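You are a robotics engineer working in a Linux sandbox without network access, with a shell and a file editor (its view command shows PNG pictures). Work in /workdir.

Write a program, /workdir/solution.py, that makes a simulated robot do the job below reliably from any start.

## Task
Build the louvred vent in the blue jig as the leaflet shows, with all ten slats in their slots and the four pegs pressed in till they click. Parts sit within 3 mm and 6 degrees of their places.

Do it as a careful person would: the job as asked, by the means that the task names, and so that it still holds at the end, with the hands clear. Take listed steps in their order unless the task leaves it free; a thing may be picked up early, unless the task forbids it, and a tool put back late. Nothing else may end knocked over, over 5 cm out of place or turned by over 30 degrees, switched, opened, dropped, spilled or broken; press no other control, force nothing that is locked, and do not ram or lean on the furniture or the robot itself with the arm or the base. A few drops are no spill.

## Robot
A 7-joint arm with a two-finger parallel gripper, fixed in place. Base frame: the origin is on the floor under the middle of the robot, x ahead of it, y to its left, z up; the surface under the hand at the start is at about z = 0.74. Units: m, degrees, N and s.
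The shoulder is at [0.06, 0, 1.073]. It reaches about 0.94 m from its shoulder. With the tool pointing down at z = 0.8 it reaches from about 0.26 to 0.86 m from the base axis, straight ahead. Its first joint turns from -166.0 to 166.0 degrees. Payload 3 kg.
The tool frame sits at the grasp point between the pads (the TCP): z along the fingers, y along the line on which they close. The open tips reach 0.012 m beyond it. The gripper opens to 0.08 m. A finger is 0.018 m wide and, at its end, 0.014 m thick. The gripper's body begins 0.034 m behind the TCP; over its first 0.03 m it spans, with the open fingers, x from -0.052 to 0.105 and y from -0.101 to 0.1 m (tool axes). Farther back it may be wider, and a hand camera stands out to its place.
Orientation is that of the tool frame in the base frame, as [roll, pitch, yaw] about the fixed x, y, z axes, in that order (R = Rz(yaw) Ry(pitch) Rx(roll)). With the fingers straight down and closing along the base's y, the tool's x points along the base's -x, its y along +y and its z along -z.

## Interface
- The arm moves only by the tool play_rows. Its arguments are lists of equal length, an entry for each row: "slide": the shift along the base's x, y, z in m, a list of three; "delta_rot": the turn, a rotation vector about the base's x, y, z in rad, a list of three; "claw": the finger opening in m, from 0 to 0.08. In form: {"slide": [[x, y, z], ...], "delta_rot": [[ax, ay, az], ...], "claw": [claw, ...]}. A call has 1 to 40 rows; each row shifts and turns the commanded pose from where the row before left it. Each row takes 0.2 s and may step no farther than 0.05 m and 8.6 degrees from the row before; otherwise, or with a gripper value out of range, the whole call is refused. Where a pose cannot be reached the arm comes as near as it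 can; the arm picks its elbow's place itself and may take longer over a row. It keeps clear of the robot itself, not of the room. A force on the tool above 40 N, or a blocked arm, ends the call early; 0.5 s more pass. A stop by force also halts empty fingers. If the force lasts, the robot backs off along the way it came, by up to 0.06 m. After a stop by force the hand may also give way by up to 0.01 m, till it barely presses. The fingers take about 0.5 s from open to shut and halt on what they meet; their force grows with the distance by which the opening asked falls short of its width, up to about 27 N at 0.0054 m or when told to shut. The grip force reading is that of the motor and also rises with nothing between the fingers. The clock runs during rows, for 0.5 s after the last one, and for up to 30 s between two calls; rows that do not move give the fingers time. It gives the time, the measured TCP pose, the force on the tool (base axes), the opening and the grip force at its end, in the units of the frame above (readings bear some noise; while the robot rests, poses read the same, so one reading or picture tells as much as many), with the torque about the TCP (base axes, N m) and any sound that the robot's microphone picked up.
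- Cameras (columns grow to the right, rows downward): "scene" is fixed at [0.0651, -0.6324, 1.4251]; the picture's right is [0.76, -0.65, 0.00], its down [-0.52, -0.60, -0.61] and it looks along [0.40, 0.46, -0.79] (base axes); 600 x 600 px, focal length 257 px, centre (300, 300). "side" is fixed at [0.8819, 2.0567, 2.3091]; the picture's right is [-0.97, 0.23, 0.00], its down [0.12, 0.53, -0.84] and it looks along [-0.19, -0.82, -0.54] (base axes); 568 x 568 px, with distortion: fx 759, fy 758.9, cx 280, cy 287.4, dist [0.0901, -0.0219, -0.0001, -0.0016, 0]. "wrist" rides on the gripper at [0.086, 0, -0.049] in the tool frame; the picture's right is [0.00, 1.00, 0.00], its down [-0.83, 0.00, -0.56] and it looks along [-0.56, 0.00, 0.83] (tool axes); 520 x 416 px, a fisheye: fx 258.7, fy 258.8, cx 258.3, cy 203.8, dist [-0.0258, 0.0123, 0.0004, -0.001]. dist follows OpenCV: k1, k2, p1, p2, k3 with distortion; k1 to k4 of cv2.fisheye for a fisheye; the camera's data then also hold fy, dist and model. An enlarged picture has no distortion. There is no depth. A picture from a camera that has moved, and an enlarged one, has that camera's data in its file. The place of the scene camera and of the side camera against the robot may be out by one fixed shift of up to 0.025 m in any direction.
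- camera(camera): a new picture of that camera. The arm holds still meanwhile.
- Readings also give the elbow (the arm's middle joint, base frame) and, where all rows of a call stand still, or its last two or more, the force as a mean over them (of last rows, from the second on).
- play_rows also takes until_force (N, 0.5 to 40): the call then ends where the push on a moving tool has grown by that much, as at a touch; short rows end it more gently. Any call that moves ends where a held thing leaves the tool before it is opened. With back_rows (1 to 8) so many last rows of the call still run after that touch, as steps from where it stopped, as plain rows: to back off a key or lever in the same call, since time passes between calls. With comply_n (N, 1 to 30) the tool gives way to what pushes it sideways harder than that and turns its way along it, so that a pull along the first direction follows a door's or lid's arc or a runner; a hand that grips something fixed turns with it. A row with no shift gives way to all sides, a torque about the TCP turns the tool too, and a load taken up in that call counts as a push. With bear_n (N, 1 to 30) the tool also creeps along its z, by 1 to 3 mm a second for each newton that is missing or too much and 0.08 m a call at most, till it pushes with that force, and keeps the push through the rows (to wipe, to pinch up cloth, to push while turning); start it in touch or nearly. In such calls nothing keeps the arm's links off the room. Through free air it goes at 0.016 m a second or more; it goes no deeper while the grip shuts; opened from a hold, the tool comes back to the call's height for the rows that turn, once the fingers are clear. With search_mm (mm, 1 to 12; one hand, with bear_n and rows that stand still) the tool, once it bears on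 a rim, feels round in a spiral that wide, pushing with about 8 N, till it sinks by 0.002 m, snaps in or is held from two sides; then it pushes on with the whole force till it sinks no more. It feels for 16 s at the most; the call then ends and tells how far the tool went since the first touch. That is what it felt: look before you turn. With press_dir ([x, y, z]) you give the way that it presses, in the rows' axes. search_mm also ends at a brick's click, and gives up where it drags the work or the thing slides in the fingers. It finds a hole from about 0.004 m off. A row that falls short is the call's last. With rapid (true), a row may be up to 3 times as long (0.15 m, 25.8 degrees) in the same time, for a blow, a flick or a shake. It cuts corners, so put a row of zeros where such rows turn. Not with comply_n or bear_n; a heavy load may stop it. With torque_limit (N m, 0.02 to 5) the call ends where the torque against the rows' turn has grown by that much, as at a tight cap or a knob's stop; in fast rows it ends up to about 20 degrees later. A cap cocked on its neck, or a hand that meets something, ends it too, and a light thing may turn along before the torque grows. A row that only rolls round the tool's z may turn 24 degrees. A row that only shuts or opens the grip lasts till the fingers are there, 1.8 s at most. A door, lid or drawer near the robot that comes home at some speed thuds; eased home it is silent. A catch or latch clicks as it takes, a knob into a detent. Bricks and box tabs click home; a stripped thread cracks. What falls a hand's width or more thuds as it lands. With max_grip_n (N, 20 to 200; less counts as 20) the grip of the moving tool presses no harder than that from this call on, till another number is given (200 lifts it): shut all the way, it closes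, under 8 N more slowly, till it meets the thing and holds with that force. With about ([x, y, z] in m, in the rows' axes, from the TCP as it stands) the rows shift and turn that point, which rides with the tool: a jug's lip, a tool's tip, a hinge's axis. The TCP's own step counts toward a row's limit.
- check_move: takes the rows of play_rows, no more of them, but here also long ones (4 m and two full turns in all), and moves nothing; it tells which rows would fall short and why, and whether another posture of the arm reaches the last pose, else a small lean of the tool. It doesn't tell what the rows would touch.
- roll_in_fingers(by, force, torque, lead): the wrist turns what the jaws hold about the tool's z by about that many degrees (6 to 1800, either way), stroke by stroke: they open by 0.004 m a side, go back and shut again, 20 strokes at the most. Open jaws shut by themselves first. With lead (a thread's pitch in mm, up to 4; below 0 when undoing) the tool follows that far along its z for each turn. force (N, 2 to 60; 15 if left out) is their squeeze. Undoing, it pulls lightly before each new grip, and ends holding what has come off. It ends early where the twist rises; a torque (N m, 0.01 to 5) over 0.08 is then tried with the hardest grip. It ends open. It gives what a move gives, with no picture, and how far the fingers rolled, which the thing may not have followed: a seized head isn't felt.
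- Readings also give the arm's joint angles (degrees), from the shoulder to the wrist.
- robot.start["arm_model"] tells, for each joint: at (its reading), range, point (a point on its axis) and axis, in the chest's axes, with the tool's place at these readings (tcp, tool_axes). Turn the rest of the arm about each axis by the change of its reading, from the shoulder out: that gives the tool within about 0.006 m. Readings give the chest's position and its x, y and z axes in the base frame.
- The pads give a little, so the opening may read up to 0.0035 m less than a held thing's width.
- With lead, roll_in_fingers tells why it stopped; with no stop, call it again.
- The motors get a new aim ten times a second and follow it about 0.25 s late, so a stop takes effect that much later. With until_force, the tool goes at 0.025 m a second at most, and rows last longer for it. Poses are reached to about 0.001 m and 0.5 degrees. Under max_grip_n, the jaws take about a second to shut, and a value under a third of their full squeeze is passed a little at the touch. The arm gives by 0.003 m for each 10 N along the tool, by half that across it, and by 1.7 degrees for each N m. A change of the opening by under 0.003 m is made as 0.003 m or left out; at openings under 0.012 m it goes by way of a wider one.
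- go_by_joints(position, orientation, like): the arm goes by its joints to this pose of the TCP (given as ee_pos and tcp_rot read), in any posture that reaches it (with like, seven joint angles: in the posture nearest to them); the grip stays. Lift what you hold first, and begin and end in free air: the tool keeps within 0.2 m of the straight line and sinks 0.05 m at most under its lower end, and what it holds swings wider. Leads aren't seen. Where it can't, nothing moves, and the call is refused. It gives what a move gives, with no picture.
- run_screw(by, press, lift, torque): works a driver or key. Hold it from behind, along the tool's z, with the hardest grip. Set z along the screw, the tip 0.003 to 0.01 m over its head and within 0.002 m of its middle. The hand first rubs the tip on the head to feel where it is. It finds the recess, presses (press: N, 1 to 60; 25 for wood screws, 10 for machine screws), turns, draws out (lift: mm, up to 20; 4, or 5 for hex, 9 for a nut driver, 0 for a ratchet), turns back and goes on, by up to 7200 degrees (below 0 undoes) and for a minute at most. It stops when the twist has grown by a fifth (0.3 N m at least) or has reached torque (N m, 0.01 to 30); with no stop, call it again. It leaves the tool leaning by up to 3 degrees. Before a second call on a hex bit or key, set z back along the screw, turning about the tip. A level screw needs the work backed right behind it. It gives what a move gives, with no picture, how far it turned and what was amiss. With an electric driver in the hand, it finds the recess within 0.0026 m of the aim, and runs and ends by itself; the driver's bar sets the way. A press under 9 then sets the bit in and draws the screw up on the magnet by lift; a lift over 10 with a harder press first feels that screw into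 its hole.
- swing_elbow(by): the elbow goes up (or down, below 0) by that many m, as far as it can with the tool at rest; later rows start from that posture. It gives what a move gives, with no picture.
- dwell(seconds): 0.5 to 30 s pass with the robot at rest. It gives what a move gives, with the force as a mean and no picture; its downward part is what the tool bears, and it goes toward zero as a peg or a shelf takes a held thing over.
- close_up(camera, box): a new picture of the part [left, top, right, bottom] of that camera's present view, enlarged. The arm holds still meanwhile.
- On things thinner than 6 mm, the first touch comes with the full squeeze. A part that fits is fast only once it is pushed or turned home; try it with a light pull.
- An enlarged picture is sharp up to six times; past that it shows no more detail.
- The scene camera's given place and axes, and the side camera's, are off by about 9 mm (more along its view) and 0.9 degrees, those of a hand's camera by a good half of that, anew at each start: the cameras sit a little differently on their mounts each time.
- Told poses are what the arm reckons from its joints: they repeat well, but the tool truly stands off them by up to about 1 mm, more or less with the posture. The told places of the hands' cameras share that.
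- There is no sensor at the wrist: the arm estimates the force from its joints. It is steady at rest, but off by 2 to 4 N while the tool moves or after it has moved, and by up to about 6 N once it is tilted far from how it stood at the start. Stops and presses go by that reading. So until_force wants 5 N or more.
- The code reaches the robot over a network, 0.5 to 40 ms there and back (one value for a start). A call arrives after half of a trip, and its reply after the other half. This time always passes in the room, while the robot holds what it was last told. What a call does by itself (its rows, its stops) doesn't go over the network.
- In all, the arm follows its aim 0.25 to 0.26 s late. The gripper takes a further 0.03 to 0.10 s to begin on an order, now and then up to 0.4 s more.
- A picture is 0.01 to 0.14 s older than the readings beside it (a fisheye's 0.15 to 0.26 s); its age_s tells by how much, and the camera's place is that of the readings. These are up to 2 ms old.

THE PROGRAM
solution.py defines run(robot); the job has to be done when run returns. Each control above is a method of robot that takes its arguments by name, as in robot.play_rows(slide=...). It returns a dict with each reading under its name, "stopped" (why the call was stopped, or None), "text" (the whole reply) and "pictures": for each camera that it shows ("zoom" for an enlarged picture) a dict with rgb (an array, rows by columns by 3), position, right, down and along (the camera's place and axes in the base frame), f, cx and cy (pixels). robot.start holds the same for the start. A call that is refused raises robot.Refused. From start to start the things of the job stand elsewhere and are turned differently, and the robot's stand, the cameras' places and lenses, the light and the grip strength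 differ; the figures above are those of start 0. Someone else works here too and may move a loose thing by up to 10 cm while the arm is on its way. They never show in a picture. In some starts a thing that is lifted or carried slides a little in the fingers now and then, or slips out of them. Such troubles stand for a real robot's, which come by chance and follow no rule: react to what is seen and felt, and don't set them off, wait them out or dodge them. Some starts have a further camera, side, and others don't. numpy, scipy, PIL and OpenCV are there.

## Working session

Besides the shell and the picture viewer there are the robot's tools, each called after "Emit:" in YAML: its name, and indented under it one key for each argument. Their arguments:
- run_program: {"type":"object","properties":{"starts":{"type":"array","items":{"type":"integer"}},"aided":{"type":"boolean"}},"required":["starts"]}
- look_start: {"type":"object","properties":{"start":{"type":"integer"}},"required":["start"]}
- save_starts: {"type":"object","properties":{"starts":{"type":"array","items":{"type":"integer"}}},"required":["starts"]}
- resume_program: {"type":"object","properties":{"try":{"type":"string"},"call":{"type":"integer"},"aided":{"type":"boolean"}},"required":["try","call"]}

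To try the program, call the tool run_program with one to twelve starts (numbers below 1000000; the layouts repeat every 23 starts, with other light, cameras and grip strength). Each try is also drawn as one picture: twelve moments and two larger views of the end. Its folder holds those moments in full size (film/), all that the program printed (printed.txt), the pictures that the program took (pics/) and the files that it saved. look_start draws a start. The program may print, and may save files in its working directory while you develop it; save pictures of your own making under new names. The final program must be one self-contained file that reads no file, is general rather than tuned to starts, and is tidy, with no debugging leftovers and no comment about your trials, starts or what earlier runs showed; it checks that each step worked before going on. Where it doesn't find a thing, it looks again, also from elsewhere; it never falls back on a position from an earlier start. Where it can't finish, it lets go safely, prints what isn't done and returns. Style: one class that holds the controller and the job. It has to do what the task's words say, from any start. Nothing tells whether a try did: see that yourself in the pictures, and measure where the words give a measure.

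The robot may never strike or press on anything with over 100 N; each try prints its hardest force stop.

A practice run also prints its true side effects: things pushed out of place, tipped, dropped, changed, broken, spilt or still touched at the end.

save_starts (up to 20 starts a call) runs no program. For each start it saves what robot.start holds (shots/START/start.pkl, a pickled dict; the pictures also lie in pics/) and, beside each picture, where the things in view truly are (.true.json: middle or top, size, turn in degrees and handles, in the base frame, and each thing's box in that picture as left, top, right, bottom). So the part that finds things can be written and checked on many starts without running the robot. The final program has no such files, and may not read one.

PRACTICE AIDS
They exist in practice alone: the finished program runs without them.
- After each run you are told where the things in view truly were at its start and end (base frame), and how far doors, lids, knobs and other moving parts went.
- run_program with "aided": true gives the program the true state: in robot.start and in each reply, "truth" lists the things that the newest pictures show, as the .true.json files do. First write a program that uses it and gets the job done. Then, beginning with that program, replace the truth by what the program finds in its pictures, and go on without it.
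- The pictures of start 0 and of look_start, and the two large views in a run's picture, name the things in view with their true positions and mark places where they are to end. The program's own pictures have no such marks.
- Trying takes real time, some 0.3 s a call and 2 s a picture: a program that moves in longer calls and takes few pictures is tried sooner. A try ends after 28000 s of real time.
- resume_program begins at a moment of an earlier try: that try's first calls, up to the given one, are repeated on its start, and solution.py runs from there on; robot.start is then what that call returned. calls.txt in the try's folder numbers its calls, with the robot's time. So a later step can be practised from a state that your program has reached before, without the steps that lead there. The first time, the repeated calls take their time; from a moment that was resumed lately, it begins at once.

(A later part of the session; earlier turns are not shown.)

```bash
cd /workdir && wc -l src/*.py && cat src/a_head.py src/b_shapes.py
```

```text
  107 src/a_head.py
  287 src/b_shapes.py
  268 src/c_vision.py
  241 src/d_arm.py
  317 src/e_look.py
  521 src/f_job.py
 1741 total
"""Builds the louvred vent in the blue jig: stiles, rails, slats, cover strips, pegs.

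Everything is found with the wrist camera, by fitting models of the parts to the edges in
its pictures. Lengths are in mm and angles in degrees; a pose is a 4 x 4 matrix. The jig's
frame has its origin on the middle of the base plate, x along the stiles to the robot's
right and y away from the robot.
"""
from contextlib import suppress
from functools import cache
from itertools import product
from types import SimpleNamespace as Item

import cv2
import numpy as np
from scipy.optimize import least_squares
from scipy.spatial import ConvexHull
from scipy.spatial.transform import Rotation

# ---------------------------------------------------------------- poses


def shift(x=0.0, y=0.0, z=0.0):
    pose = np.eye(4)
    pose[:3, 3] = x, y, z
    return pose


def posed(rotation, place=(0, 0, 0)):
    pose = shift(*place)
    pose[:3, :3] = rotation
    return pose


def turn(axis, degrees):
    return posed(Rotation.from_euler(axis, degrees, degrees=True).as_matrix())


def twist(vector):
    """The pose given by a shift and a rotation vector (rad)."""
    return posed(Rotation.from_rotvec(vector[3:]).as_matrix(), vector[:3])


def inverse(pose):
    return posed(pose[:3, :3].T, -pose[:3, :3].T @ pose[:3, 3])


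def about(point, pose):
    """The same turn, made about the point."""
    return shift(*point) @ pose @ inverse(shift(*point))


def carry(pose, points):
    return np.asarray(points, float) @ pose[:3, :3].T + pose[:3, 3]


def rotvec(pose):
    return Rotation.from_matrix(pose[:3, :3]).as_rotvec()


def apart(first, second):
    """Distance and angle between two poses."""
    angle = np.linalg.norm(rotvec(inverse(first) @ second))
    return np.linalg.norm(first[:3, 3] - second[:3, 3]), np.degrees(angle)


def bearing(vector):
    return np.degrees(np.arctan2(vector[1], vector[0]))


def wrap(degrees, period=360.0):
    return (degrees + period / 2) % period - period / 2


def unit(vectors):
    return vectors / np.maximum(np.linalg.norm(vectors, axis=-1, keepdims=True), 1e-12)


def box(pose, low, high):
    """A box as one array: three columns of axes, its middle and its half sizes."""
    low, high = np.array(low, float), np.array(high, float)
    return np.c_[pose[:3, :3], carry(pose, (low + high) / 2), np.abs(high - low) / 2]


def carry_boxes(poses, boxes):
    """The boxes at every pose; each pose may have a set of its own."""
    poses = np.array(poses)
    moved = np.array(boxes) + np.zeros((len(poses), 1, 1, 1))
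    moved[..., :4] = poses[:, None, :3, :3] @ moved[..., :4]
    moved[..., 3] += poses[:, None, :3, 3]
    return moved


def gaps(boxes, others, enough=40.0):
    """How far each box keeps from all the others at least; below zero where they overlap."""
    result = np.full(boxes.shape[:-2], enough)
    for other in others:
        axes = other[:, :3].T @ boxes[..., :3]
        middle = (boxes[..., 3] - other[:, 3]) @ other[:, :3]
        near = (np.abs(middle) - other[:, 4] - (np.abs(axes) @ boxes[..., 4:])[..., 0]).max(-1) < result
        own = axes[near].transpose(0, 2, 1)
        fixed = np.broadcast_to(np.eye(3), own.shape)
        lines = np.hstack([own, fixed, unit(np.cross(own[:, None], fixed[:, :, None]).reshape(-1, 9, 3) + 1e-9)])
        spread = np.abs(lines) @ other[:, 4:] + np.abs(lines @ axes[near]) @ boxes[near][..., 4:]
        result[near] = np.minimum(result[near], (np.abs(lines @ middle[near][..., None]) - spread).max((1, 2)))
    return result


# ---------------------------------------------------------------- models of the parts

JIG_THICKNESS = 8.8
STILE_Y, RAIL_X, FRAME_TOP, STRIP_TOP = 80.0, 168.0, 40.0, 52.0
SLOT_LEAN = 40.0
SLOT_X = 28.0 * (np.arange(10) - 4.5)  # middles of the slots, half way up a stile
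SLAT_HALF = np.array([74.5, 3.0, 18.0])
RACK_PITCH, RACK_FLOOR, RACK_TOP = 32.65, 12.0, 22.0
PEG_PROFILE = ((-44, 2.5), (-38, 4.0), (0, 4.0)), ((0, 8.0), (12, 8.0), (16, 4.2))
FINGER_TIP = 12.0
FLIPS = (0, 180)
DOWN = posed(np.diag([-1.0, 1.0, -1.0]))  # fingers down, camera looking towards +x
PAD = shift(z=-3.4)  # the tool's place from the middle of its pads
SLIDES = [shift(x, 0, z) for x, z in product(np.arange(-8, 8.1, 0.4), np.arange(-2, 10, 0.4))]
PIVOTS = [shift(z=6 + z) @ turn("y", angle) @ shift(z=-6) for z, angle in product(np.arange(-4, 8, 0.5), range(-14, 15))]


def rectangle(x0, x1, y0, y1, z):
    return np.array([[x0, y0, z], [x1, y0, z], [x1, y1, z], [x0, y1, z]], float)


def cuboid(x0, x1, y0, y1, z0, z1):
    return np.vstack([rectangle(x0, x1, y0, y1, z0), rectangle(x0, x1, y0, y1, z1)])


def ring(x, y, z, radius, corners=16):
    angle = np.arange(corners) * 2 * np.pi / corners
    return np.c_[x + radius * np.cos(angle), y + radius * np.sin(angle), np.full(corners, z)]


def level(corners, z):
    return np.c_[np.array(corners, float), np.full(len(corners), z)]


def chain(corners, closed=True):
    corners = np.array(corners, float)
    return list(zip(corners, np.roll(corners, -1, 0)))[:None if closed else -1]


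def cage(bottom, top):
    return chain(bottom) + chain(top) + list(zip(bottom, top))


def beads(start, end, step):
    count = max(1, int(np.linalg.norm(end - start) / step))
    return start + (np.arange(count)[:, None] + 0.5) / count * (end - start)


def make_shape(colour, solids, creases=(), step=2.0):
    """A body made of convex solids. Its outline is told by colour, its creases by shade.

    `rims` holds points on the solids' edges, with the edge's direction and the normals of
    the two faces; `creases` holds points and directions.
    """
    planes, rims = [], []
    for corners in solids:
        hull = ConvexHull(corners)
        planes.append(np.unique(hull.equations.round(6), axis=0))
        for face, others in enumerate(hull.neighbors):
            for k, other in enumerate(others):
                normals = hull.equations[[face, other], :3]
                if face < other and normals[0] @ normals[1] < 0.9999:
                    a, b = corners[np.delete(hull.simplices[face], k)]
                    rims += [[point, unit(b - a), *normals] for point in beads(a, b, step)]
    lines = [[point, unit(b - a)] for a, b in creases for point in beads(a, b, step)]
    corners = np.vstack(solids)
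    low, high = corners.min(0), corners.max(0)
    casing = np.c_[np.vstack([np.eye(3), -np.eye(3)]), np.r_[-high, low]]
    return Item(colour=colour, solids=solids, planes=planes, casing=casing, corners=corners, low=low, high=high,
                rims=np.array(rims), creases=np.array(lines).reshape(-1, 2, 3))


def jig_shape():
    solids = [cuboid(-219.7, 219.7, -117.6, 117.6, -JIG_THICKNESS, 0)]
    creases = chain(solids[0][4:]) + chain(rectangle(-132.2, 132.2, -61.5, 61.5, 5))
    for mirror in ((1, 1, 1), (1, -1, 1), (-1, 1, 1), (-1, -1, 1)):
        for x0, x1, y0, y1 in ((100, 170, 95.6, 115), (198.9, 217.1, 65, 95)):
            foot = cuboid(x0, x1, y0, y1, 0, 9) * mirror
            top = rectangle(x0 + 2.8, x1 - 2.8, y0 + 2.8, y1 - 2.8, 14) * mirror
            solids.append(np.vstack([foot, top]))
            creases += chain(foot[:4]) + chain(top)
        creases += chain(ring(208.3, 29.9, 0.2, 4) * mirror)
    return make_shape("blue", solids, creases, step=4.0)


def stile_shape(side):
    """The near stile (side 1) has its slots towards +y; the far one is its mirror image."""
    slope = np.tan(np.radians(SLOT_LEAN))
    back = [(-150.55, -15), (150.55, -15), (153.9, 5), (-153.9, 5)]
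    solids = [cuboid(-198, 198, -15, 15, 0, 5.7), np.vstack([level(back, 0), level(back, 40)])]
    creases = chain(level(back[:2], 40), False)
    for end in ((1, 1, 1), (-1, 1, 1)):
        horn = [(180.45, 15), (198, 15), (198, -15), (185.45, -15)]
        socket = [(180.45, 15), (155.55, 15), (150.55, -15), (185.45, -15)]
        solids += [np.vstack([level(horn, 0), level(horn, 40)]) * end, cuboid(149, 198, -15, 15, 0, 19.9) * end]
        floor, top = level(socket, 19.9) * end, level(socket, 40) * end
        creases += chain(level(horn, 40) * end) + chain(floor) + list(zip(floor, top)) + [(top[1], top[2])]
        creases += chain(ring(RAIL_X, 0, 19.9, 4.4) * end)
    left = [(-155.55, 5.7), (-155.55, 40)]
    for x in [*SLOT_X, None]:
        right = [(155.55, 5.7), (155.55, 40)] if x is None else \
            [(x - 4.7 - 14.3 * slope, 5.7), (x - 4.7 + 17 * slope, 37), (x + 10.6, 40)]
        solids.append(np.array([(p, y, z) for p, z in left + right for y in (4.5, 15)]))
        creases += chain([(left[-1][0], 15, 40), (right[-1][0], 15, 40)], False)
        if x is not None:
            creases += chain([(x + 10.6, 15, 40), (x + 10.6, 5, 40), (x + 19, 5, 40)], False)
            left = [(x + 4.7 - 14.3 * slope, 5.7), (x + 4.7 + 17.5 * slope, 37.5), (x + 22.8, 40)]
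            for wall in (left, right):
                creases += chain([(p, 15, z) for p, z in wall[:2]], False)
    mirror = np.array([1, side, 1])
    return make_shape("orange", [s * mirror for s in solids], [(a * mirror, b * mirror) for a, b in creases])


def rail_shape():
    body = cuboid(-64.8, 64.8, -18, 18, 0, 39.7)
    solids, creases = [body], chain(body[4:])[::2] + list(zip(body[:4], body[4:]))
    for end in (1, -1):
        tail = [(64.8 * end, 12), (95 * end, 16.95), (95 * end, -16.95), (64.8 * end, -12)]
        solids.append(np.vstack([level(tail, 21), level(tail, 39.7)]))
        creases += chain(level(tail, 39.7), False) + chain(ring(STILE_Y * end, 0, 39.7, 4.35))
    return make_shape("orange", solids, creases)


def drilled_shape(colour, length, width, height, hole_x):
    body = cuboid(-length / 2, length / 2, -width / 2, width / 2, 0, height)
    holes = chain(ring(hole_x, 0, height, 4.5)) + chain(ring(-hole_x, 0, height, 4.5))
    return make_shape(colour, [body], chain(body[4:]) + holes)


def slat_shape():
    x, y, z = SLAT_HALF
    body, edges = cuboid(-x, x, -y, y, 2 - z, z - 2), cuboid(1 - x, x - 1, -1.5, 1.5, -z, z)
    ends = [(edges[k], edges[k + step]) for k, step in ((0, 3), (1, 1), (4, 3), (5, 1))]
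    return make_shape("straw", [np.vstack([body, edges])], ends + list(zip(body, edges)), step=0.7)


def peg_shape():
    """Stands on its point, with the origin under its head."""
    return make_shape("brown", [np.vstack([ring(0, 0, z, r, 24) for z, r in part]) for part in PEG_PROFILE], step=1.0)


def finger_shape(side):
    """One finger, with its pad's face at y = 0."""
    pad = cuboid(-10, 10, -0.5, 15, -11, 13)
    shank = np.vstack([rectangle(-10, 10, 6, 17, -8), rectangle(-12, 12, 15, 28, -27)])
    return make_shape(None, [s * (1, side, 1) for s in (pad, shank, cuboid(-12, 12, 3, 28, -45, -24))], step=6.0)


@cache
def hand_boxes(opening, width=80):
    """The hand, its camera and the wrist, in the tool's frame, with the fingers' way as they shut to `width`."""
    parts = [((-21, -93, -45), (21, 93, -34)), ((-21, -101, -100), (21, 101, -41)), ((-32, -70, -100), (32, 70, -62)),
             ((-52, -16, -84), (0, 16, -42)), ((66, -16, -85), (106, 16, -40)), ((0, -9, -100), (106, 9, -62)),
             ((-60, -85, -150), (60, 85, -100)), ((-50, -50, -265), (50, 50, -150))]
    for side in (1, -1):
        parts += [((-x, side * min(opening, width) / 2, top), (x, side * (opening / 2 + thickness), tip))
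                  for x, thickness, top, tip in ((9, 14, -6, 12), (10, 20, -14, -6), (11, 27, -34, -14))]
    return [box(np.eye(4), *part) for part in parts]


def bounds(kind, pose):
    return box(pose, SHAPES[kind].low, SHAPES[kind].high)


SHAPES = {"jig": jig_shape(), "near stile": stile_shape(1), "far stile": stile_shape(-1), "rail": rail_shape(),
          "strip": drilled_shape("orange", 396, 30, 12, RAIL_X), "block": drilled_shape("tan", 84, 40, 36, 22),
          "rack": make_shape(None, [cuboid(-56, 56, -86, 86, 0, RACK_TOP)]), "slat": slat_shape(), "peg": peg_shape(),
          "leaflet": make_shape("white", [cuboid(-225, 225, -4, 150, 0, 345)])}
FINGERS = {side: finger_shape(side) for side in (1, -1)}
PALM = make_shape(None, [cuboid(-22, 22, -101, 101, -100, -33)], step=50.0)
STOCK = {"near stile": 1, "far stile": 1, "strip": 2, "rail": 2, "slat": 10, "block": 2, "peg": 4}


@cache
def resting(kind, quarter=0):
    """How the part lies on the bench, rolled by so many quarter turns about its length."""
    if kind == "peg":
        return shift(14, 0, 7.95) @ turn("y", 84)
    corners = carry(turn("x", 90 * quarter), SHAPES[kind].corners)
    low, high = corners.min(0), corners.max(0)
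    floor = RACK_FLOOR if kind == "slat" and not quarter else 0
    return shift(0, -(low[1] + high[1]) / 2, floor - low[2]) @ turn("x", 90 * quarter)


def quarter_of(kind, pose):
    return 0 if kind == "peg" else round(bearing(pose[2, 2:0:-1]) / 90) % 4


def rolled(kind, angle):
    """A roll about the part's length, through its middle."""
    middle = (SHAPES[kind].low + SHAPES[kind].high) / 2
    return about(middle, turn("x", angle))


def new_thing(kind, pose, fallen=False):
    return Item(kind=kind, pose=pose, built=False, fallen=fallen)


def level_peg(pose):
    """The same peg, rolled about its axis as it is at rest."""
    across = unit(np.cross([0, 0, 1], pose[:3, 2]))
    return posed(np.c_[np.cross(across, pose[:3, 2]), across, pose[:3, 2]], pose[:3, 3])


# ---------------------------------------------------------------- grasps


def make_grasp(pose, width, opening, cost, lifts=True):
    """`pose` is the tool's in the part's frame; `shut` is the grasp that it becomes if the part swings."""
    return Item(pose=pose, width=width, opening=round(opening), cost=cost, lifts=lifts, shut=None,
                boxes=np.array(hand_boxes(round(opening), round(width)) + hand_boxes(0)[:1]))


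def bar_grasp(kind, quarter, x, overlap, spare, flip, pitch, roll=0):
    """Across a long part, `x` from its middle, with the tips `overlap` past its top edge."""
    _, half, top = carry(resting(kind, quarter), SHAPES[kind].corners).max(0)
    side, lean = np.sign(roll), np.radians(abs(roll))
    width = (2 * half + overlap * np.sin(lean)) / np.cos(lean)
    pose = inverse(resting(kind, quarter)) @ shift(x, 0, top) @ turn("z", flip) @ DOWN @ shift(0, -side * half) \
        @ turn("x", roll) @ shift(0, side * width / 2, overlap - FINGER_TIP) @ turn("y", pitch)
    cost = abs(x) / 3 + abs(pitch) / 4 + abs(roll) - 3 * min(overlap, 14) - overlap / 8 - spare / 4
    return make_grasp(pose, width, width + spare, cost, lifts=abs(x) < 70)


def peg_grasp(along, depth, spare, heading, pitch, skew=0, aside=0, tilt=6):
    """From above a lying peg, `along` its axis, with the tips `depth` below that.

    A grasp across the shaft may begin skewed: the shaft then swings into line with the pads.
    """
    width = 60 if heading % 180 else 16 if along > 0 else 8
    lean, slant = np.radians(np.abs([pitch, skew]))
    pose = shift(0, aside, along) @ turn("y", tilt - 90) @ shift(z=8.6 * np.cos(lean) + 9 * np.sin(lean) - depth) \
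        @ turn("z", heading + skew) @ DOWN @ turn("y", pitch) @ PAD
    cost = 4 * abs(width - 16) ** 0.5 + abs(along - 7) / 3 + abs(aside) - depth + abs(pitch) / 4 + abs(skew) + 40 / spare
    grasp = make_grasp(pose, width, width / np.cos(slant) + 18 * np.tan(slant) + spare, cost)
    if skew:
        grasp.shut = peg_grasp(along, depth, spare, heading, pitch)
        grasp.boxes[-1] = box(inverse(grasp.shut.pose), (-3, -12, -46), (-2, 12, 20))
    return grasp


def peg_grasps(makeshift):
    if not makeshift:  # half of the quarter turn that sets it upright is made before the fingers shut
        return [make_grasp(shift(-4.5, 0, 7) @ DOWN @ turn("y", -lean) @ PAD, 16, 16 + spare,
                           abs(lean - 50) / 2 - spare / 4) for lean, spare in product((44, 50, 56), (14, 7))]
    pitches = (0, -15, 15, 30, 45)
    by_head = product((7, 12), (6.5, 4, 2.5), (14, 8, 5), FLIPS, pitches)
    by_shaft = product((-12, -20, -28), (4, 2.5), (12, 6), FLIPS, pitches, (0, 25, -25, 50, -50))
    by_ends = product([-14], (5.5, 4.5), (12, 6), (90, -90), pitches, [0], (0, 5, -5), (6, -2))
    return [peg_grasp(*way) for way in (*by_head, *by_shaft, *by_ends)]


def bar_grasps(kind, quarter, *choices):
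    """The grasps made of the choices, less those in which the hand meets the part."""
    ways = [bar_grasp(kind, quarter, *way) for way in product(*choices)]
    hands = carry_boxes([way.pose for way in ways], [hand_boxes(way.opening) for way in ways])
    return [way for way, gap in zip(ways, gaps(hands, [bounds(kind, np.eye(4))]).min(1)) if gap > 1.5]


def end_grasps(quarter):
    """Steeply pitched grasps at the ends of a slat, with which it can be stood on end or laid down."""
    _, half, top = carry(resting("slat", quarter), SHAPES["slat"].corners).max(0)
    height, spare = (top + 7.8, 12) if quarter else (top - 6, 50)
    return [make_grasp(turn("x", roll) @ inverse(resting("slat", quarter)) @ turn("z", flip) @ shift(-along, 0, height)
                       @ DOWN @ turn("y", -lean) @ PAD, 2 * half, 2 * half + spare, abs(lean - 48) - along)
            for roll, flip, along, lean in product(FLIPS, FLIPS, (62, 50), (40, 48, 54))]


@cache
def grasps(kind, makeshift=False, quarter=0):
    """The ways to take a part: for building it in, or makeshift ones for moving it on the bench."""
    if kind == "peg":
        return peg_grasps(makeshift)
    if kind == "slat" and makeshift:
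        overlaps = (9, 5) if quarter else (12, 7)
        return bar_grasps(kind, quarter, (0, 25, -25, 50, -50), overlaps, (11, 6), FLIPS, (0, 15, 30), (0, 15, -15))
    if kind == "slat":
        return bar_grasps(kind, 0, [0], [12], [11], FLIPS, (0, 15, 30))
    overlaps = (9, 6.5, 2.6) if kind == "strip" else (22, 14)
    if not makeshift:
        return bar_grasps(kind, 0, (0, 20, -20, 40, -40), overlaps, (16, 6), FLIPS, (0, 12, 24, 32))
    places = (0, 40, -40) if kind == "rail" else (0, 40, -40, 90, -90, 135, -135)
    overlap, spare, rolls = (2.5, 4, (7, -7)) if kind == "strip" else (6, 10, (12, -12, 21, -21, 29, -29))
    return (bar_grasps(kind, quarter, places, overlaps, (16, 6), FLIPS, (0, 24))
            + bar_grasps(kind, quarter, places, [overlap], [spare], FLIPS, (0, 16, 32), rolls))
```

```bash
cd /workdir && cat src/f_job.py
```

```text
    # ------------------------------------------------------------ planning a part's way

    def deliveries(self, ways, targets, obstacles):
        """The grasps with which a thing can be brought to one of the targets, each with its best target."""
        costs = self.rate([(target, way) for way in ways for target in targets], obstacles).reshape(len(ways), -1)
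        return [Item(grasp=way, target=targets[row.argmin()], cost=way.cost + row.min())
                for way, row in zip(ways, costs) if np.isfinite(row).any()]

    def best_plan(self, thing, plans, obstacles, least_room=0.0):
        costs = self.rate([(thing.pose, plan.grasp) for plan in plans], obstacles, least_room)
        costs += [plan.cost for plan in plans]
        return plans[costs.argmin()] if np.isfinite(costs).any() else None

    def free_places(self, thing, clearance):
        """Poses on the bench where the thing would lie clear of all else, the nearest first."""
        shape, rest = SHAPES[thing.kind], resting(thing.kind, quarter_of(thing.kind, thing.pose))
        flat = thing.pose @ inverse(rest)
        angles = (0, 10, -10) if shape.high[0] > 100 else range(-180, 180, 30)
        moves = sorted(product((0, 20, 40, 60, 80, 110, 140, 180, 230, 290, 360, 440), range(0, 360, 15), angles),
                       key=lambda move: move[0] + abs(move[2]) / 3)
        axes = bearing(self.jig[:3, 0])
        poses = np.array([shift(*flat[:2, 3], self.bench) @ turn("z", axes + way) @ shift(far)
                          @ turn("z", bearing(flat[:3, 0]) + angle - axes - way) @ rest
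                          for far, way, angle in moves if far or not way])
        ends = np.array([carry(inverse(self.jig) @ pose, [shape.low, shape.high]) for pose in poses])
        extent = np.abs(ends[..., :2] - BENCH_MIDDLE).max(1)
        on_bench = (extent < np.maximum(BENCH_HALF - 25, extent[0] + 1)).all(1)
        gap = gaps(carry_boxes(poses, [bounds(thing.kind, np.eye(4))]), self.obstacles(thing)[1:])[:, 0]
        return poses[on_bench & (gap > clearance)]

    def plan_move(self, thing, plans, later):
        """A makeshift grasp, and a place from which one of the plans will work among the `later` obstacles."""
        now, ways = self.obstacles(thing), grasps(thing.kind, True, quarter_of(thing.kind, thing.pose))
        costs = self.rate([(thing.pose, way) for way in ways], now) + [way.cost for way in ways]
        ways = [ways[k] for k in np.argsort(costs) if costs[k] < np.inf]
        plans = sorted(plans, key=lambda plan: plan.cost)[::len(plans) // 20 + 1]
        places = self.free_places(thing, 25 if thing.kind == "peg" else 5) if ways and plans else []
        for room, drop, tried in ((6.0, 0, ways[:10]), (1.0, 5 * (thing.kind == "peg"), ways[::len(ways) // 40 + 1])):
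            for first in range(0, len(places), 40):
                batch = places[first:first + 40]
                costs = self.rate([(place, plan.grasp) for place in batch for plan in plans], later, room)
                share = np.isfinite(costs).reshape(len(batch), -1).mean(1)
                for place in batch[share > (0.9 if thing.kind == "peg" else 0)]:
                    target = shift(z=drop) @ place
                    for way, cost in zip(tried, self.rate([(target, way.shut or way) for way in tried], now, room / 2)):
                        if cost < np.inf and (way.lifts or self.slides_freely(thing, way, place, now)):
                            return Item(grasp=way, target=target, place=place)
        return None

    def slides_freely(self, thing, grasp, place, obstacles):
        poses = line(thing.pose, place, 10) + [place]
        gap = gaps(carry_boxes(poses, [bounds(thing.kind, np.eye(4))]), obstacles[1:])
        return gap.min() > 2 and np.isfinite(self.rate([(pose, grasp) for pose in poses], obstacles)).all()

    # ------------------------------------------------------------ handling

    def pick(self, thing, grasp):
        """Grips the thing, after a last look from close by."""
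        shape, covers = SHAPES[thing.kind], self.covers(thing)
        views = [self.see_from_above(thing)] if shape.high[0] > 100 else []
        self.opening = grasp.opening
        self.go(shift(z=HOVER) @ thing.pose @ grasp.pose)
        views.append(self.see(thing))
        pose, share = fit_resting(views, shape, thing.pose, 8, covers)
        near, near_share = fit_resting(views[-1:], shape, pose, 2, covers)
        note("pick", thing.kind, views[-1].n, "share", share, near_share, pp(inverse(thing.pose) @ pose), grasp.opening, pp(grasp.pose @ DOWN))
        if min(share, near_share) < 0.45 or apart(pose, near)[0] > 4 or apart(pose, thing.pose)[0] > 10:
            self.lose(thing, "is no longer where it was")
        if thing.kind == "slat" and not thing.fallen:
            self.berths.append(pose)
        thing.home, thing.grasp, goal = pose, grasp.shut or grasp, pose @ grasp.pose
        above = shift(z=min(HOVER, carry(pose, shape.corners)[:, 2].max() + 24 - goal[2, 3])) @ goal
        self.glide(above, pace=5, until_force=9)
        self.settle(above)
        self.glide(goal, pace=3, until_force=9)
        if apart(self.tool, goal)[0] > 3:
            raise InterruptedError(f"something is in the way at the {thing.kind}")
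        self.settle(goal)
        for opening in range(grasp.opening - 4, 11, -4) if grasp.shut else ():
            self.set_jaws(opening)
        self.set_jaws(0.0)
        note("  grip", self.width, pp(inverse(goal) @ self.tool), self.reading["force"])
        slack = 8 if abs(grasp.pose[2, 1]) > 0.15 else 3
        if abs(self.width - grasp.width) > slack:
            self.set_jaws(grasp.opening)
            self.lose(thing, "was not caught by the fingers")
        miss = (inverse(self.tool) @ goal)[:3, 3]
        thing.grip, thing.width = shift(miss[0], 0, miss[2]) @ inverse(thing.grasp.pose), self.width
        thing.pose = self.tool @ thing.grip
        thing.snapshot, thing.first_grip = self.see(thing, 10), thing.grip
        self.held, thing.built = thing, False

    def lift(self):
        """A slat that stands in a slot is drawn out along it."""
        upward = self.held.pose[:3, 2]
        way = 25 * upward if self.held.kind == "slat" and upward[2] > 0.6 else 15 * UP
        self.follow([shift(*way) @ self.aim], pace=4)
        self.rise(HOVER - way[2])

    def check_grip(self, moves):
        """Looks whether the held thing has made one of the moves since the fingers shut, and allows for it."""
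        thing = self.held
        thing.pose = self.tool @ thing.first_grip
        view = self.see(thing, 10)
        move = slide_between(thing.snapshot, view, SHAPES[thing.kind], thing.first_grip, moves)
        if move is not None: note("  SLID")
        thing.grip = thing.first_grip if move is None else move @ thing.first_grip
        thing.pose = self.tool @ thing.grip
        return view

    def sight(self, view):
        """How far to aim off, going by the held part's end and the stile that the camera sees under it."""
        held, error = self.held, np.zeros(3)
        stile = min(self.built("stile"), key=lambda stile: apart(stile.pose, view.pose)[0])
        for thing, slack, sign in ((stile, (1.5, 1.5, 0, 0, 0, 0), 1), (held, (2, 0.5, 0, 0, 0, 0.3), -1)):
            pose, share = fit_pose([view], SHAPES[thing.kind], thing.pose, slack, (2.5, 1.2, 0.6), self.covers(thing))
            error += sign * (share > 0.45) * (pose - thing.pose)[:3, 3].clip(-1.5, 1.5)
            note("  sight", thing.kind, share, (pose - thing.pose)[:3, 3] @ self.jig[:3, :2])
        return error

    def lower(self, target, way, tolerance, offsets=((0, 0),), force=9, sighted=False):
        """Takes the held thing along `way` to the target; where it meets a rim it tries a little aside."""
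        def tool_at(share, offset=(0, 0)):
            return shift(*self.jig[:3, :2] @ offset * side - share * way) @ target @ inverse(thing.grip)

        thing, length, share, side = self.held, np.linalg.norm(way), 1.0, 1
        self.go(shift(z=25) @ tool_at(1))
        view = self.check_grip(SLIDES)
        if sighted:
            target = shift(*self.sight(view)) @ target
        for count, offset in enumerate(offsets):
            self.glide(tool_at(share, offset), pace=6, until_force=12)
            self.settle(tool_at(share, offset))
            self.glide(tool_at(-1 / length, offset), pace=2, until_force=force)
            short = (tool_at(0, offset) - self.tool)[:3, 3] @ way / length
            if sighted and (short > tolerance or thing.kind == "slat"):
                self.check_grip(PIVOTS)
            ends = np.outer((1, -1), (SHAPES[thing.kind].high[0] * sighted, 0, 0))
            shorts = (carry(tool_at(0, offset) @ thing.grip, ends) - carry(self.tool @ thing.grip, ends)) @ way / length
            note("  down", offset, short, shorts, self.reading["force"], self.reading["torque"])
            if shorts.max() < tolerance:
                return True
            if count == 0 and np.ptp(shorts) > 4:
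                side = -np.sign(target[:3, :3] @ ends[shorts.argmax()] @ self.jig[:3, 1])
            share = (shorts.max() + 3) / length
            self.follow([shift(*-3 * way / length) @ self.aim], pace=3)
        return False

    def insert(self, *arguments, **options):
        if not self.lower(*arguments, **options):
            raise InterruptedError(f"the {self.held.kind} did not go into its place")

    def let_go(self, opening, away):
        thing, self.held = self.held, None
        thing.pose = self.tool @ thing.grip
        self.set_jaws(opening)
        self.follow([shift(*20 * unit(away)) @ self.aim], pace=6)
        self.rise(HOVER - 20)

    def move_aside(self, thing, plans, later):
        """Moves a thing that can't be taken properly where it lies to where it can."""
        plan = self.plan_move(thing, plans, later)
        note("move aside", thing.kind, pp(inverse(self.jig) @ thing.pose), plan and pp(inverse(self.jig) @ plan.target))
        if plan:
            self.pick(thing, plan.grasp)
            if plan.grasp.lifts:
                self.lift()
                self.lower(plan.target, -10 * UP, 3)
            else:
                self.glide(plan.target @ inverse(thing.grip), pace=6, spin=2)
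            self.let_go(thing.grasp.opening, UP)
            thing.pose, _ = fit_resting([self.see_from_above(thing)], SHAPES[thing.kind], plan.place, 16,
                                        self.covers(thing))
        return plan is not None

    def roll_over(self, thing):
        """Tips a long part that lies on a wrong face onto its next one.

        The hand can't roll far enough near the bench, so the upper finger pushes it the rest of the way.
        """
        quarter = quarter_of(thing.kind, thing.pose)
        rest, side = resting(thing.kind, quarter), -1 if quarter == 3 else 1
        _, half, top = carry(rest, SHAPES[thing.kind].corners).max(0)
        balance = bearing((top, 2 * half))
        angles = np.linspace(min(34, balance), balance + 17, 7)
        tips = [inverse(rest) @ about((0, side * half, 0), turn("x", -side * angle)) @ rest for angle in angles]
        touch = carry(inverse(rest), (0, -side * half, top - 10))
        stages = [shift(*carry(tip - tips[0], touch)) @ tips[0] for tip in tips]
        obstacles = self.obstacles(thing)
        ways = bar_grasps(thing.kind, quarter, (0, 35, -35), [10], (22, 8), FLIPS, (0, 18))
        plans = [Item(grasp=way, cost=way.cost) for way in ways]
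        if not self.best_plan(thing, plans, obstacles):
            self.move_aside(thing, plans, obstacles)
        costs = self.rate([(thing.pose, way) for way in ways], obstacles) + [way.cost for way in ways]
        ways = [ways[k] for k in np.argsort(costs) if costs[k] < np.inf]
        wide = [make_grasp(way.pose, way.width, way.width + 24, 0) for way in ways]
        landing = bounds(thing.kind, inverse(rest) @ shift(0, side * (top + 10), 1) @ rest)
        for place in self.free_places(thing, 5) if ways else ():
            if gaps(carry_boxes([place], [landing]), obstacles) > 0:
                pairs = [(place @ stage, way) for stage in (np.eye(4), stages[0], stages[-1]) for way in wide]
                works = np.isfinite(self.rate(pairs, obstacles, 5.0)).reshape(3, -1).all(0)
                if works.any():
                    break
        else:
            raise InterruptedError(f"there is no way to roll the {thing.kind} over")
        note("roll over", thing.kind, quarter, pp(inverse(self.jig) @ place @ inverse(rest)))
        self.pick(thing, ways[works.argmax()])
        self.lift()
        self.lower(place, -10 * UP, 3)
        tilts = [inverse(rest) @ about((0, side * half, 0), turn("x", -side * angle)) @ rest
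                 for angle in np.linspace(0, angles[0], 9)]
        self.follow([shift(z=0.7) @ place @ tilt @ inverse(thing.grip) for tilt in tilts], rest=1)
        self.held = None
        for count, stage in enumerate(stages[1:], 1):
            self.opening = 2 * half + 4 * count
            self.follow([place @ stage @ inverse(thing.grip)], pace=2, rest=1)
        self.follow([shift(*-25 * self.aim[:3, 2]) @ self.aim], pace=6)
        self.rise(HOVER)
        thing.pose = place @ inverse(rest) @ about((0, side * half, 0), turn("x", -side * 90)) @ rest
        self.review(thing)

    def review(self, thing):
        """Finds anew how a thing lies that was let go loosely."""
        self.forget(thing)
        seen = self.inspect(thing.kind, thing.pose)
        if not seen:
            self.lose(thing, "does not lie where it was put")
        thing.pose, thing.fallen = seen.pose, seen.fallen
        self.things.append(thing)

    def rerack(self, slat):
        """Brings a fallen slat nearer to its rack: a flat one is first stood on end in it."""
        others = [other.pose for other in self.loose("slat") if other is not slat]
        targets = [berth @ turn("z", flip) for berth in self.berths[-6:] for flip in FLIPS
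                   if all(apart(berth, pose)[0] > 20 for pose in others)]
        if abs(slat.pose[2, 0]) > 0.7:
            ways, targets = end_grasps(0), targets + [target @ turn("x", 180) for target in targets]
        elif quarter_of("slat", slat.pose):
            ways = end_grasps(1)
            targets = [target @ shift(z=SLAT_HALF[0] - SLAT_HALF[2]) @ turn("y", angle)
                       for target in targets for angle in (90, -90)]
        else:
            ways = grasps("slat", True)
        obstacles = self.obstacles(slat)
        plans = self.deliveries(ways, targets, obstacles)
        plan = self.best_plan(slat, plans, obstacles)
        note("rerack", len(plans), plan and pp(inverse(self.jig) @ plan.target))
        if plan:
            self.pick(slat, plan.grasp)
            self.lift()
            across = plan.target[:3, 1] @ self.jig[:3, :2]
            self.insert(plan.target, -18 * UP, 6.0, [1.1 * across * (-1) ** k * (k // 2) for k in range(1, 14)], 7)
            self.let_go(plan.grasp.opening, UP)
            self.review(slat)
        elif not self.move_aside(slat, plans, obstacles):
            raise InterruptedError("the fallen slat can't be taken")

    def set_right(self):
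        """Brings the parts that have fallen over the right way up."""
        for thing in [thing for thing in self.things if thing.fallen and thing.kind != "block"]:
            for _ in range(5):
                if thing.kind == "slat" and thing.fallen:
                    self.rerack(thing)
                elif quarter_of(thing.kind, thing.pose):
                    self.roll_over(thing)

    def make_room(self):
        """Pegs and strips that the frame or their neighbours would hem in are moved while that is possible."""
        for thing in self.loose("peg") + self.loose("strip"):
            later = self.obstacles(thing, STRIP_TOP if thing.kind == "peg" else FRAME_TOP)
            plans = [Item(grasp=way, cost=way.cost) for way in grasps(thing.kind)]
            if np.isinf(self.rate([(thing.pose, plan.grasp) for plan in plans], later, 3.0)).all():
                self.move_aside(thing, plans, later)

    def fetch(self, kind, targets):
        """Lifts a thing of the kind with a grasp that suits one of the targets."""
        things = sorted(self.loose(kind), key=lambda thing: apart(thing.pose, targets[0])[0])
        for thing in things:
            obstacles = self.obstacles(thing)
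            plans = self.deliveries(grasps(kind), targets, obstacles)
            plan = self.best_plan(thing, plans, obstacles)
            if not plan and self.move_aside(thing, plans, obstacles):
                plan = self.best_plan(thing, plans, obstacles)
            if plan:
                self.pick(thing, plan.grasp)
                self.lift()
                return thing, plan
        raise InterruptedError(f"no {kind} can be taken" if things else f"no loose {kind} was found")

    # ------------------------------------------------------------ the steps

    def built(self, word):
        return [thing for thing in self.things if thing.built and word in thing.kind]

    def spanning(self, points, height):
        """The level pose midway between two points, with its x along the jig's x or y."""
        first, second = sorted(carry(inverse(self.jig), points), key=np.sum)
        return self.jig @ shift(*(first + second)[:2] / 2, height) @ turn("z", bearing(second - first))

    def across_stiles(self, x, height):
        return self.spanning([carry(stile.pose, (x, 0, 20)) for stile in self.built("stile")], height)

    def hole_in(self, kind, x, y):
        """The mouth of the hole in a rail or strip at this corner of the frame."""
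        reach, top = (STILE_Y if kind == "rail" else RAIL_X), SHAPES[kind].high[2]
        holes = [carry(thing.pose, (end, 0, top)) for thing in self.built(kind) for end in (reach, -reach)]
        return min(holes, key=lambda hole: np.linalg.norm(hole - carry(self.jig, (x, y, 0))))

    def miss_of(self, thing, target):
        """Looks how far the ends of a part that was laid lie off their places."""
        shape, thing.pose = SHAPES[thing.kind], target
        view = self.see_from_above(thing)
        thing.pose, share = fit_pose([view], shape, target, (5, 5, 0.3, 0.1, 2, 3), (8, 4, 2, 1), self.covers(thing))
        miss = np.abs(carry(inverse(target) @ thing.pose, [shape.low, shape.high]) - [shape.low, shape.high]).max(0)
        note("  placed", view.n, share, pp(inverse(target) @ thing.pose), miss)
        if share < 0.5 or miss[2] > 3:
            self.lose(thing, "does not lie in its place")
        return miss[:2].max()

    def lay(self, kind, place, drop, tolerance):
        """Lays a stile, rail or strip straight down into its place, and again if it lies a little off."""
        thing, plan = self.fetch(kind, [place] if "stile" in kind else [place, place @ turn("z", 180)])
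        for tries in range(4):
            if tries:
                self.pick(thing, plan.grasp)
                self.lift()
            self.insert(plan.target, -drop * UP, drop / 3.3, 1.2 * TRIES, 12, sighted=kind == "rail")
            self.let_go(plan.grasp.opening, UP)
            if self.miss_of(thing, plan.target) < tolerance + 0.3 * tries:
                thing.built, thing.fallen = True, False
                return
        self.lose(thing, "does not stay in its place")

    def lay_stile(self, kind, side):
        self.tell_stiles_apart()
        self.lay(kind, self.jig @ shift(0, side * (STILE_Y + 0.3)), 22, 2.0)

    def lay_rail(self, side):
        self.lay("rail", self.across_stiles(side * RAIL_X, 0), 46, 2.0)

    def lay_strip(self, side):
        for rail in self.built("rail"):
            self.measure(rail, self.see_from_above(rail))
        holes = [self.hole_in("rail", end * RAIL_X, side * STILE_Y) for end in (-1, 1)]
        self.lay("strip", self.spanning(holes, FRAME_TOP), 8, 1.3)

    def measure(self, thing, view):
        """Follows the small shifts of a part that is built in."""
        pose, share = fit_pose([view], SHAPES[thing.kind], thing.pose, (1, 1, 0, 0, 0, 0.1), (2, 1), self.covers(thing))
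        note("   measure", thing.kind, view.n, share, pp(inverse(self.jig) @ pose)[[0, 1, 5]])
        if share > 0.45:
            thing.pose = pose

    def slot(self, number):
        """The pose of a slat that is home in the slot."""
        return self.across_stiles(SLOT_X[number], 20) @ turn("x", SLOT_LEAN) @ shift(z=0.7)

    def slat_stands_out(self, slat, number):
        """How far the two ends of the slat stand out of its slot."""
        slat.pose = self.slot(number) @ shift(z=12)
        view = self.see_from_above(slat, 25)
        fits = [fit_pose([view], SHAPES["slat"], self.slot(number) @ shift(z=out), (0.5, 0, 8, 0, 2, 0.3), (4, 2, 1),
                         self.covers(slat)) for out in (0, 9, 18, 27, 36)]
        slat.pose, share = max(fits, key=lambda fit: fit[1])
        note("  placed", view.n, share, pp(inverse(self.slot(number)) @ slat.pose))
        for stile in self.built("stile"):
            self.measure(stile, view)
        ends = carry(inverse(self.slot(number)) @ slat.pose, [(70, 0, 0), (-70, 0, 0)])
        if share < 0.5 or ends[:, 2].min() < -6:
            self.lose(slat, "is not in its slot")
        return ends[:, 2]

    def poke(self, thing, point, way, heading):
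        """Pushes along `way` up to the point with the tips of the shut fingers."""
        tools = [shift(*point) @ turn("z", bearing(self.jig[:3, 0]) + heading + flip) @ DOWN @ shift(z=-FINGER_TIP)
                 for flip in FLIPS]
        _, room, gap = self.assess(tools, hand_boxes(0), self.obstacles(thing))
        tool = tools[np.minimum(room, gap).argmax()]
        start = shift(*-way) @ tool
        self.opening = 0.0
        self.go(shift(z=30) @ start)
        self.glide(start, pace=5, until_force=9)
        self.settle(start)
        self.glide(tool, pace=1.5, until_force=8)
        note("  poked", pp(inverse(tool) @ self.tool), room, gap)
        self.glide(start, pace=4)
        self.rise(HOVER)

    def nudge_slat(self, slat, number, outs):
        """Pushes an end that has caught on a stile off it, else the whole slat down its slot."""
        slot, end = self.slot(number), np.sign(outs[0] - outs[1])
        if outs.max() > 30:
            point = carry(slot, (end * (SLAT_HALF[0] + 7), 0, 30))
            self.poke(slat, point, -end * 12 * slot[:3, 0], 90)
        else:
            point = carry(slot, (end * 40, 0, SLAT_HALF[2] + 1))
            self.poke(slat, point, -(outs.max() + 6) * slot[:3, 2], 0)

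    def fit_slat(self, number):
        """The hand can't lean as far as the slot does, so the slat is set into its mouth and slides home."""
        mouth = self.slot(number) @ shift(0, -0.5, 15.5) @ turn("x", -10) @ shift(z=SLAT_HALF[2])
        slat, plan = self.fetch("slat", [mouth, mouth @ turn("z", 180)])
        self.insert(plan.target, -16 * mouth[:3, 2], 2.8, SLAT_TRIES, sighted=True)
        self.let_go(15, mouth[:3, 2])
        for _ in range(4):
            outs = self.slat_stands_out(slat, number)
            if outs.max() < 2.5:
                slat.pose, slat.built = self.slot(number), True
                return
            self.nudge_slat(slat, number, outs)
        self.lose(slat, "does not go home in its slot")

    def press_peg(self, peg, hole):
        """Presses slowly on the peg's head till it clicks."""
        tools = [hole @ shift(z=SHAPES["peg"].high[2] + FINGER_TIP) @ turn("z", angle) @ DOWN for angle in range(0, 360, 30)]
        _, room, gap = self.assess(tools, hand_boxes(0), self.obstacles(peg))
        home = tools[np.minimum(room, gap).argmax()]
        above = shift(z=46) @ home
        self.opening = 0.0
        self.go(above)
        self.settle(above)
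        idle = self.reading["force"][2]
        self.glide(home, pace=2, until_force=6)
        force = self.reading["force"][2] - idle
        note("  touch", self.tool[:3, 3] - home[:3, 3])
        for _ in range(40):
            if force > 32 or (self.snapped and force > 18):
                break
            self.follow([shift(z=-np.clip((30 - force) / 5, 0.5, 3)) @ self.aim], pace=1)
            force = self.reading["force"][2] - idle
        note("  pressed", self.snapped, self.tool[:3, 3] - home[:3, 3], force)
        peg.pose = shift(z=max(0, self.tool[2, 3] - home[2, 3])) @ hole
        self.rise(HOVER)

    def fit_peg(self, x, y):
        corner = x * RAIL_X, y * STILE_Y
        lower, upper = self.hole_in("rail", *corner), self.hole_in("strip", *corner)
        hole = posed(self.jig[:3, :3], (*(0.6 * lower + 0.4 * upper)[:2], self.jig[2, 3] + STRIP_TOP))
        note("hole", lower - upper)
        peg, plan = self.fetch("peg", [hole @ shift(z=23) @ turn("z", angle) for angle in range(0, 360, 15)])
        self.snapped = False
        self.insert(plan.target, -26 * UP, 5.0, 1.6 * TRIES, 7)
        self.let_go(plan.grasp.opening, UP)
        for _ in range(2):
            self.press_peg(peg, hole)
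            if self.snapped:
                peg.built, peg.fallen = True, False
                return
        self.lose(peg, "did not click")

    # ------------------------------------------------------------ the job

    def prepare(self):
        self.find_jig()
        views = self.survey_views()
        self.find_leaflet(views)
        self.calibrate()
        for view in views:
            view.pose = view.tool @ self.mount
        self.fixtures = [box(self.jig, corners.min(0), corners.max(0)) for corners in SHAPES["jig"].solids]
        self.find_leaflet(views)
        self.take_stock(views)

    def put_back(self):
        self.rise(max(0, self.bench + 110 - self.aim[2, 3]))
        if self.held:
            self.lower(self.held.home, -16 * UP, 4.0, TRIES)
            self.let_go(self.held.grasp.opening, UP)

    def recover(self, failures):
        """Puts back what the hand still holds, looks at the whole bench again, and tidies it."""
        self.put_back()
        self.opening = 80.0
        self.look_again(20 * (failures - 1) * (-1) ** failures)
        self.set_right()

    def attempt(self, step, *arguments):
        for failures in range(5):
            try:
                if failures:
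                    self.recover(failures)
                return step(*arguments)
            except InterruptedError as setback:
                print(f"Setback: {setback}.")
                note("SETBACK", setback); checkpoint(self, "setback")
        raise RuntimeError("a step failed again and again")

    def steps(self):
        return [("far stile", self.lay_stile, "far stile", 1), ("near stile", self.lay_stile, "near stile", -1),
                ("left rail", self.lay_rail, -1), ("right rail", self.lay_rail, 1),
                *((f"slat {number + 1}", self.fit_slat, number) for number in range(10)),
                ("near cover strip", self.lay_strip, -1), ("far cover strip", self.lay_strip, 1),
                *((f"peg {number + 1}", self.fit_peg, *corner) for number, corner in enumerate(product((-1, 1), (-1, 1))))]

    def withdraw(self):
        """Leaves the hand empty and well above the bench."""
        with suppress(InterruptedError):
            self.put_back()
        self.rise(max(0, self.bench + 220 - self.aim[2, 3]))

    def build(self):
        steps = self.steps()
        try:
            if not self.things:
                self.prepare()
                note(len(self.things)); checkpoint(self, "prepared")
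            for name, step, *arguments in steps[self.done:]:
                if step not in (self.fit_slat, self.fit_peg):
                    self.attempt(self.make_room)
                self.attempt(step, *arguments)
                self.done += 1
                checkpoint(self, name)
            print("The vent is built.")
        except (RuntimeError, self.robot.Refused) as reason:
            print(f"Stopped, because {reason}. Not done: {', '.join(step[0] for step in steps[self.done:])}.")
        self.withdraw()


def run(robot):
    VentBuilder(robot).build()
```

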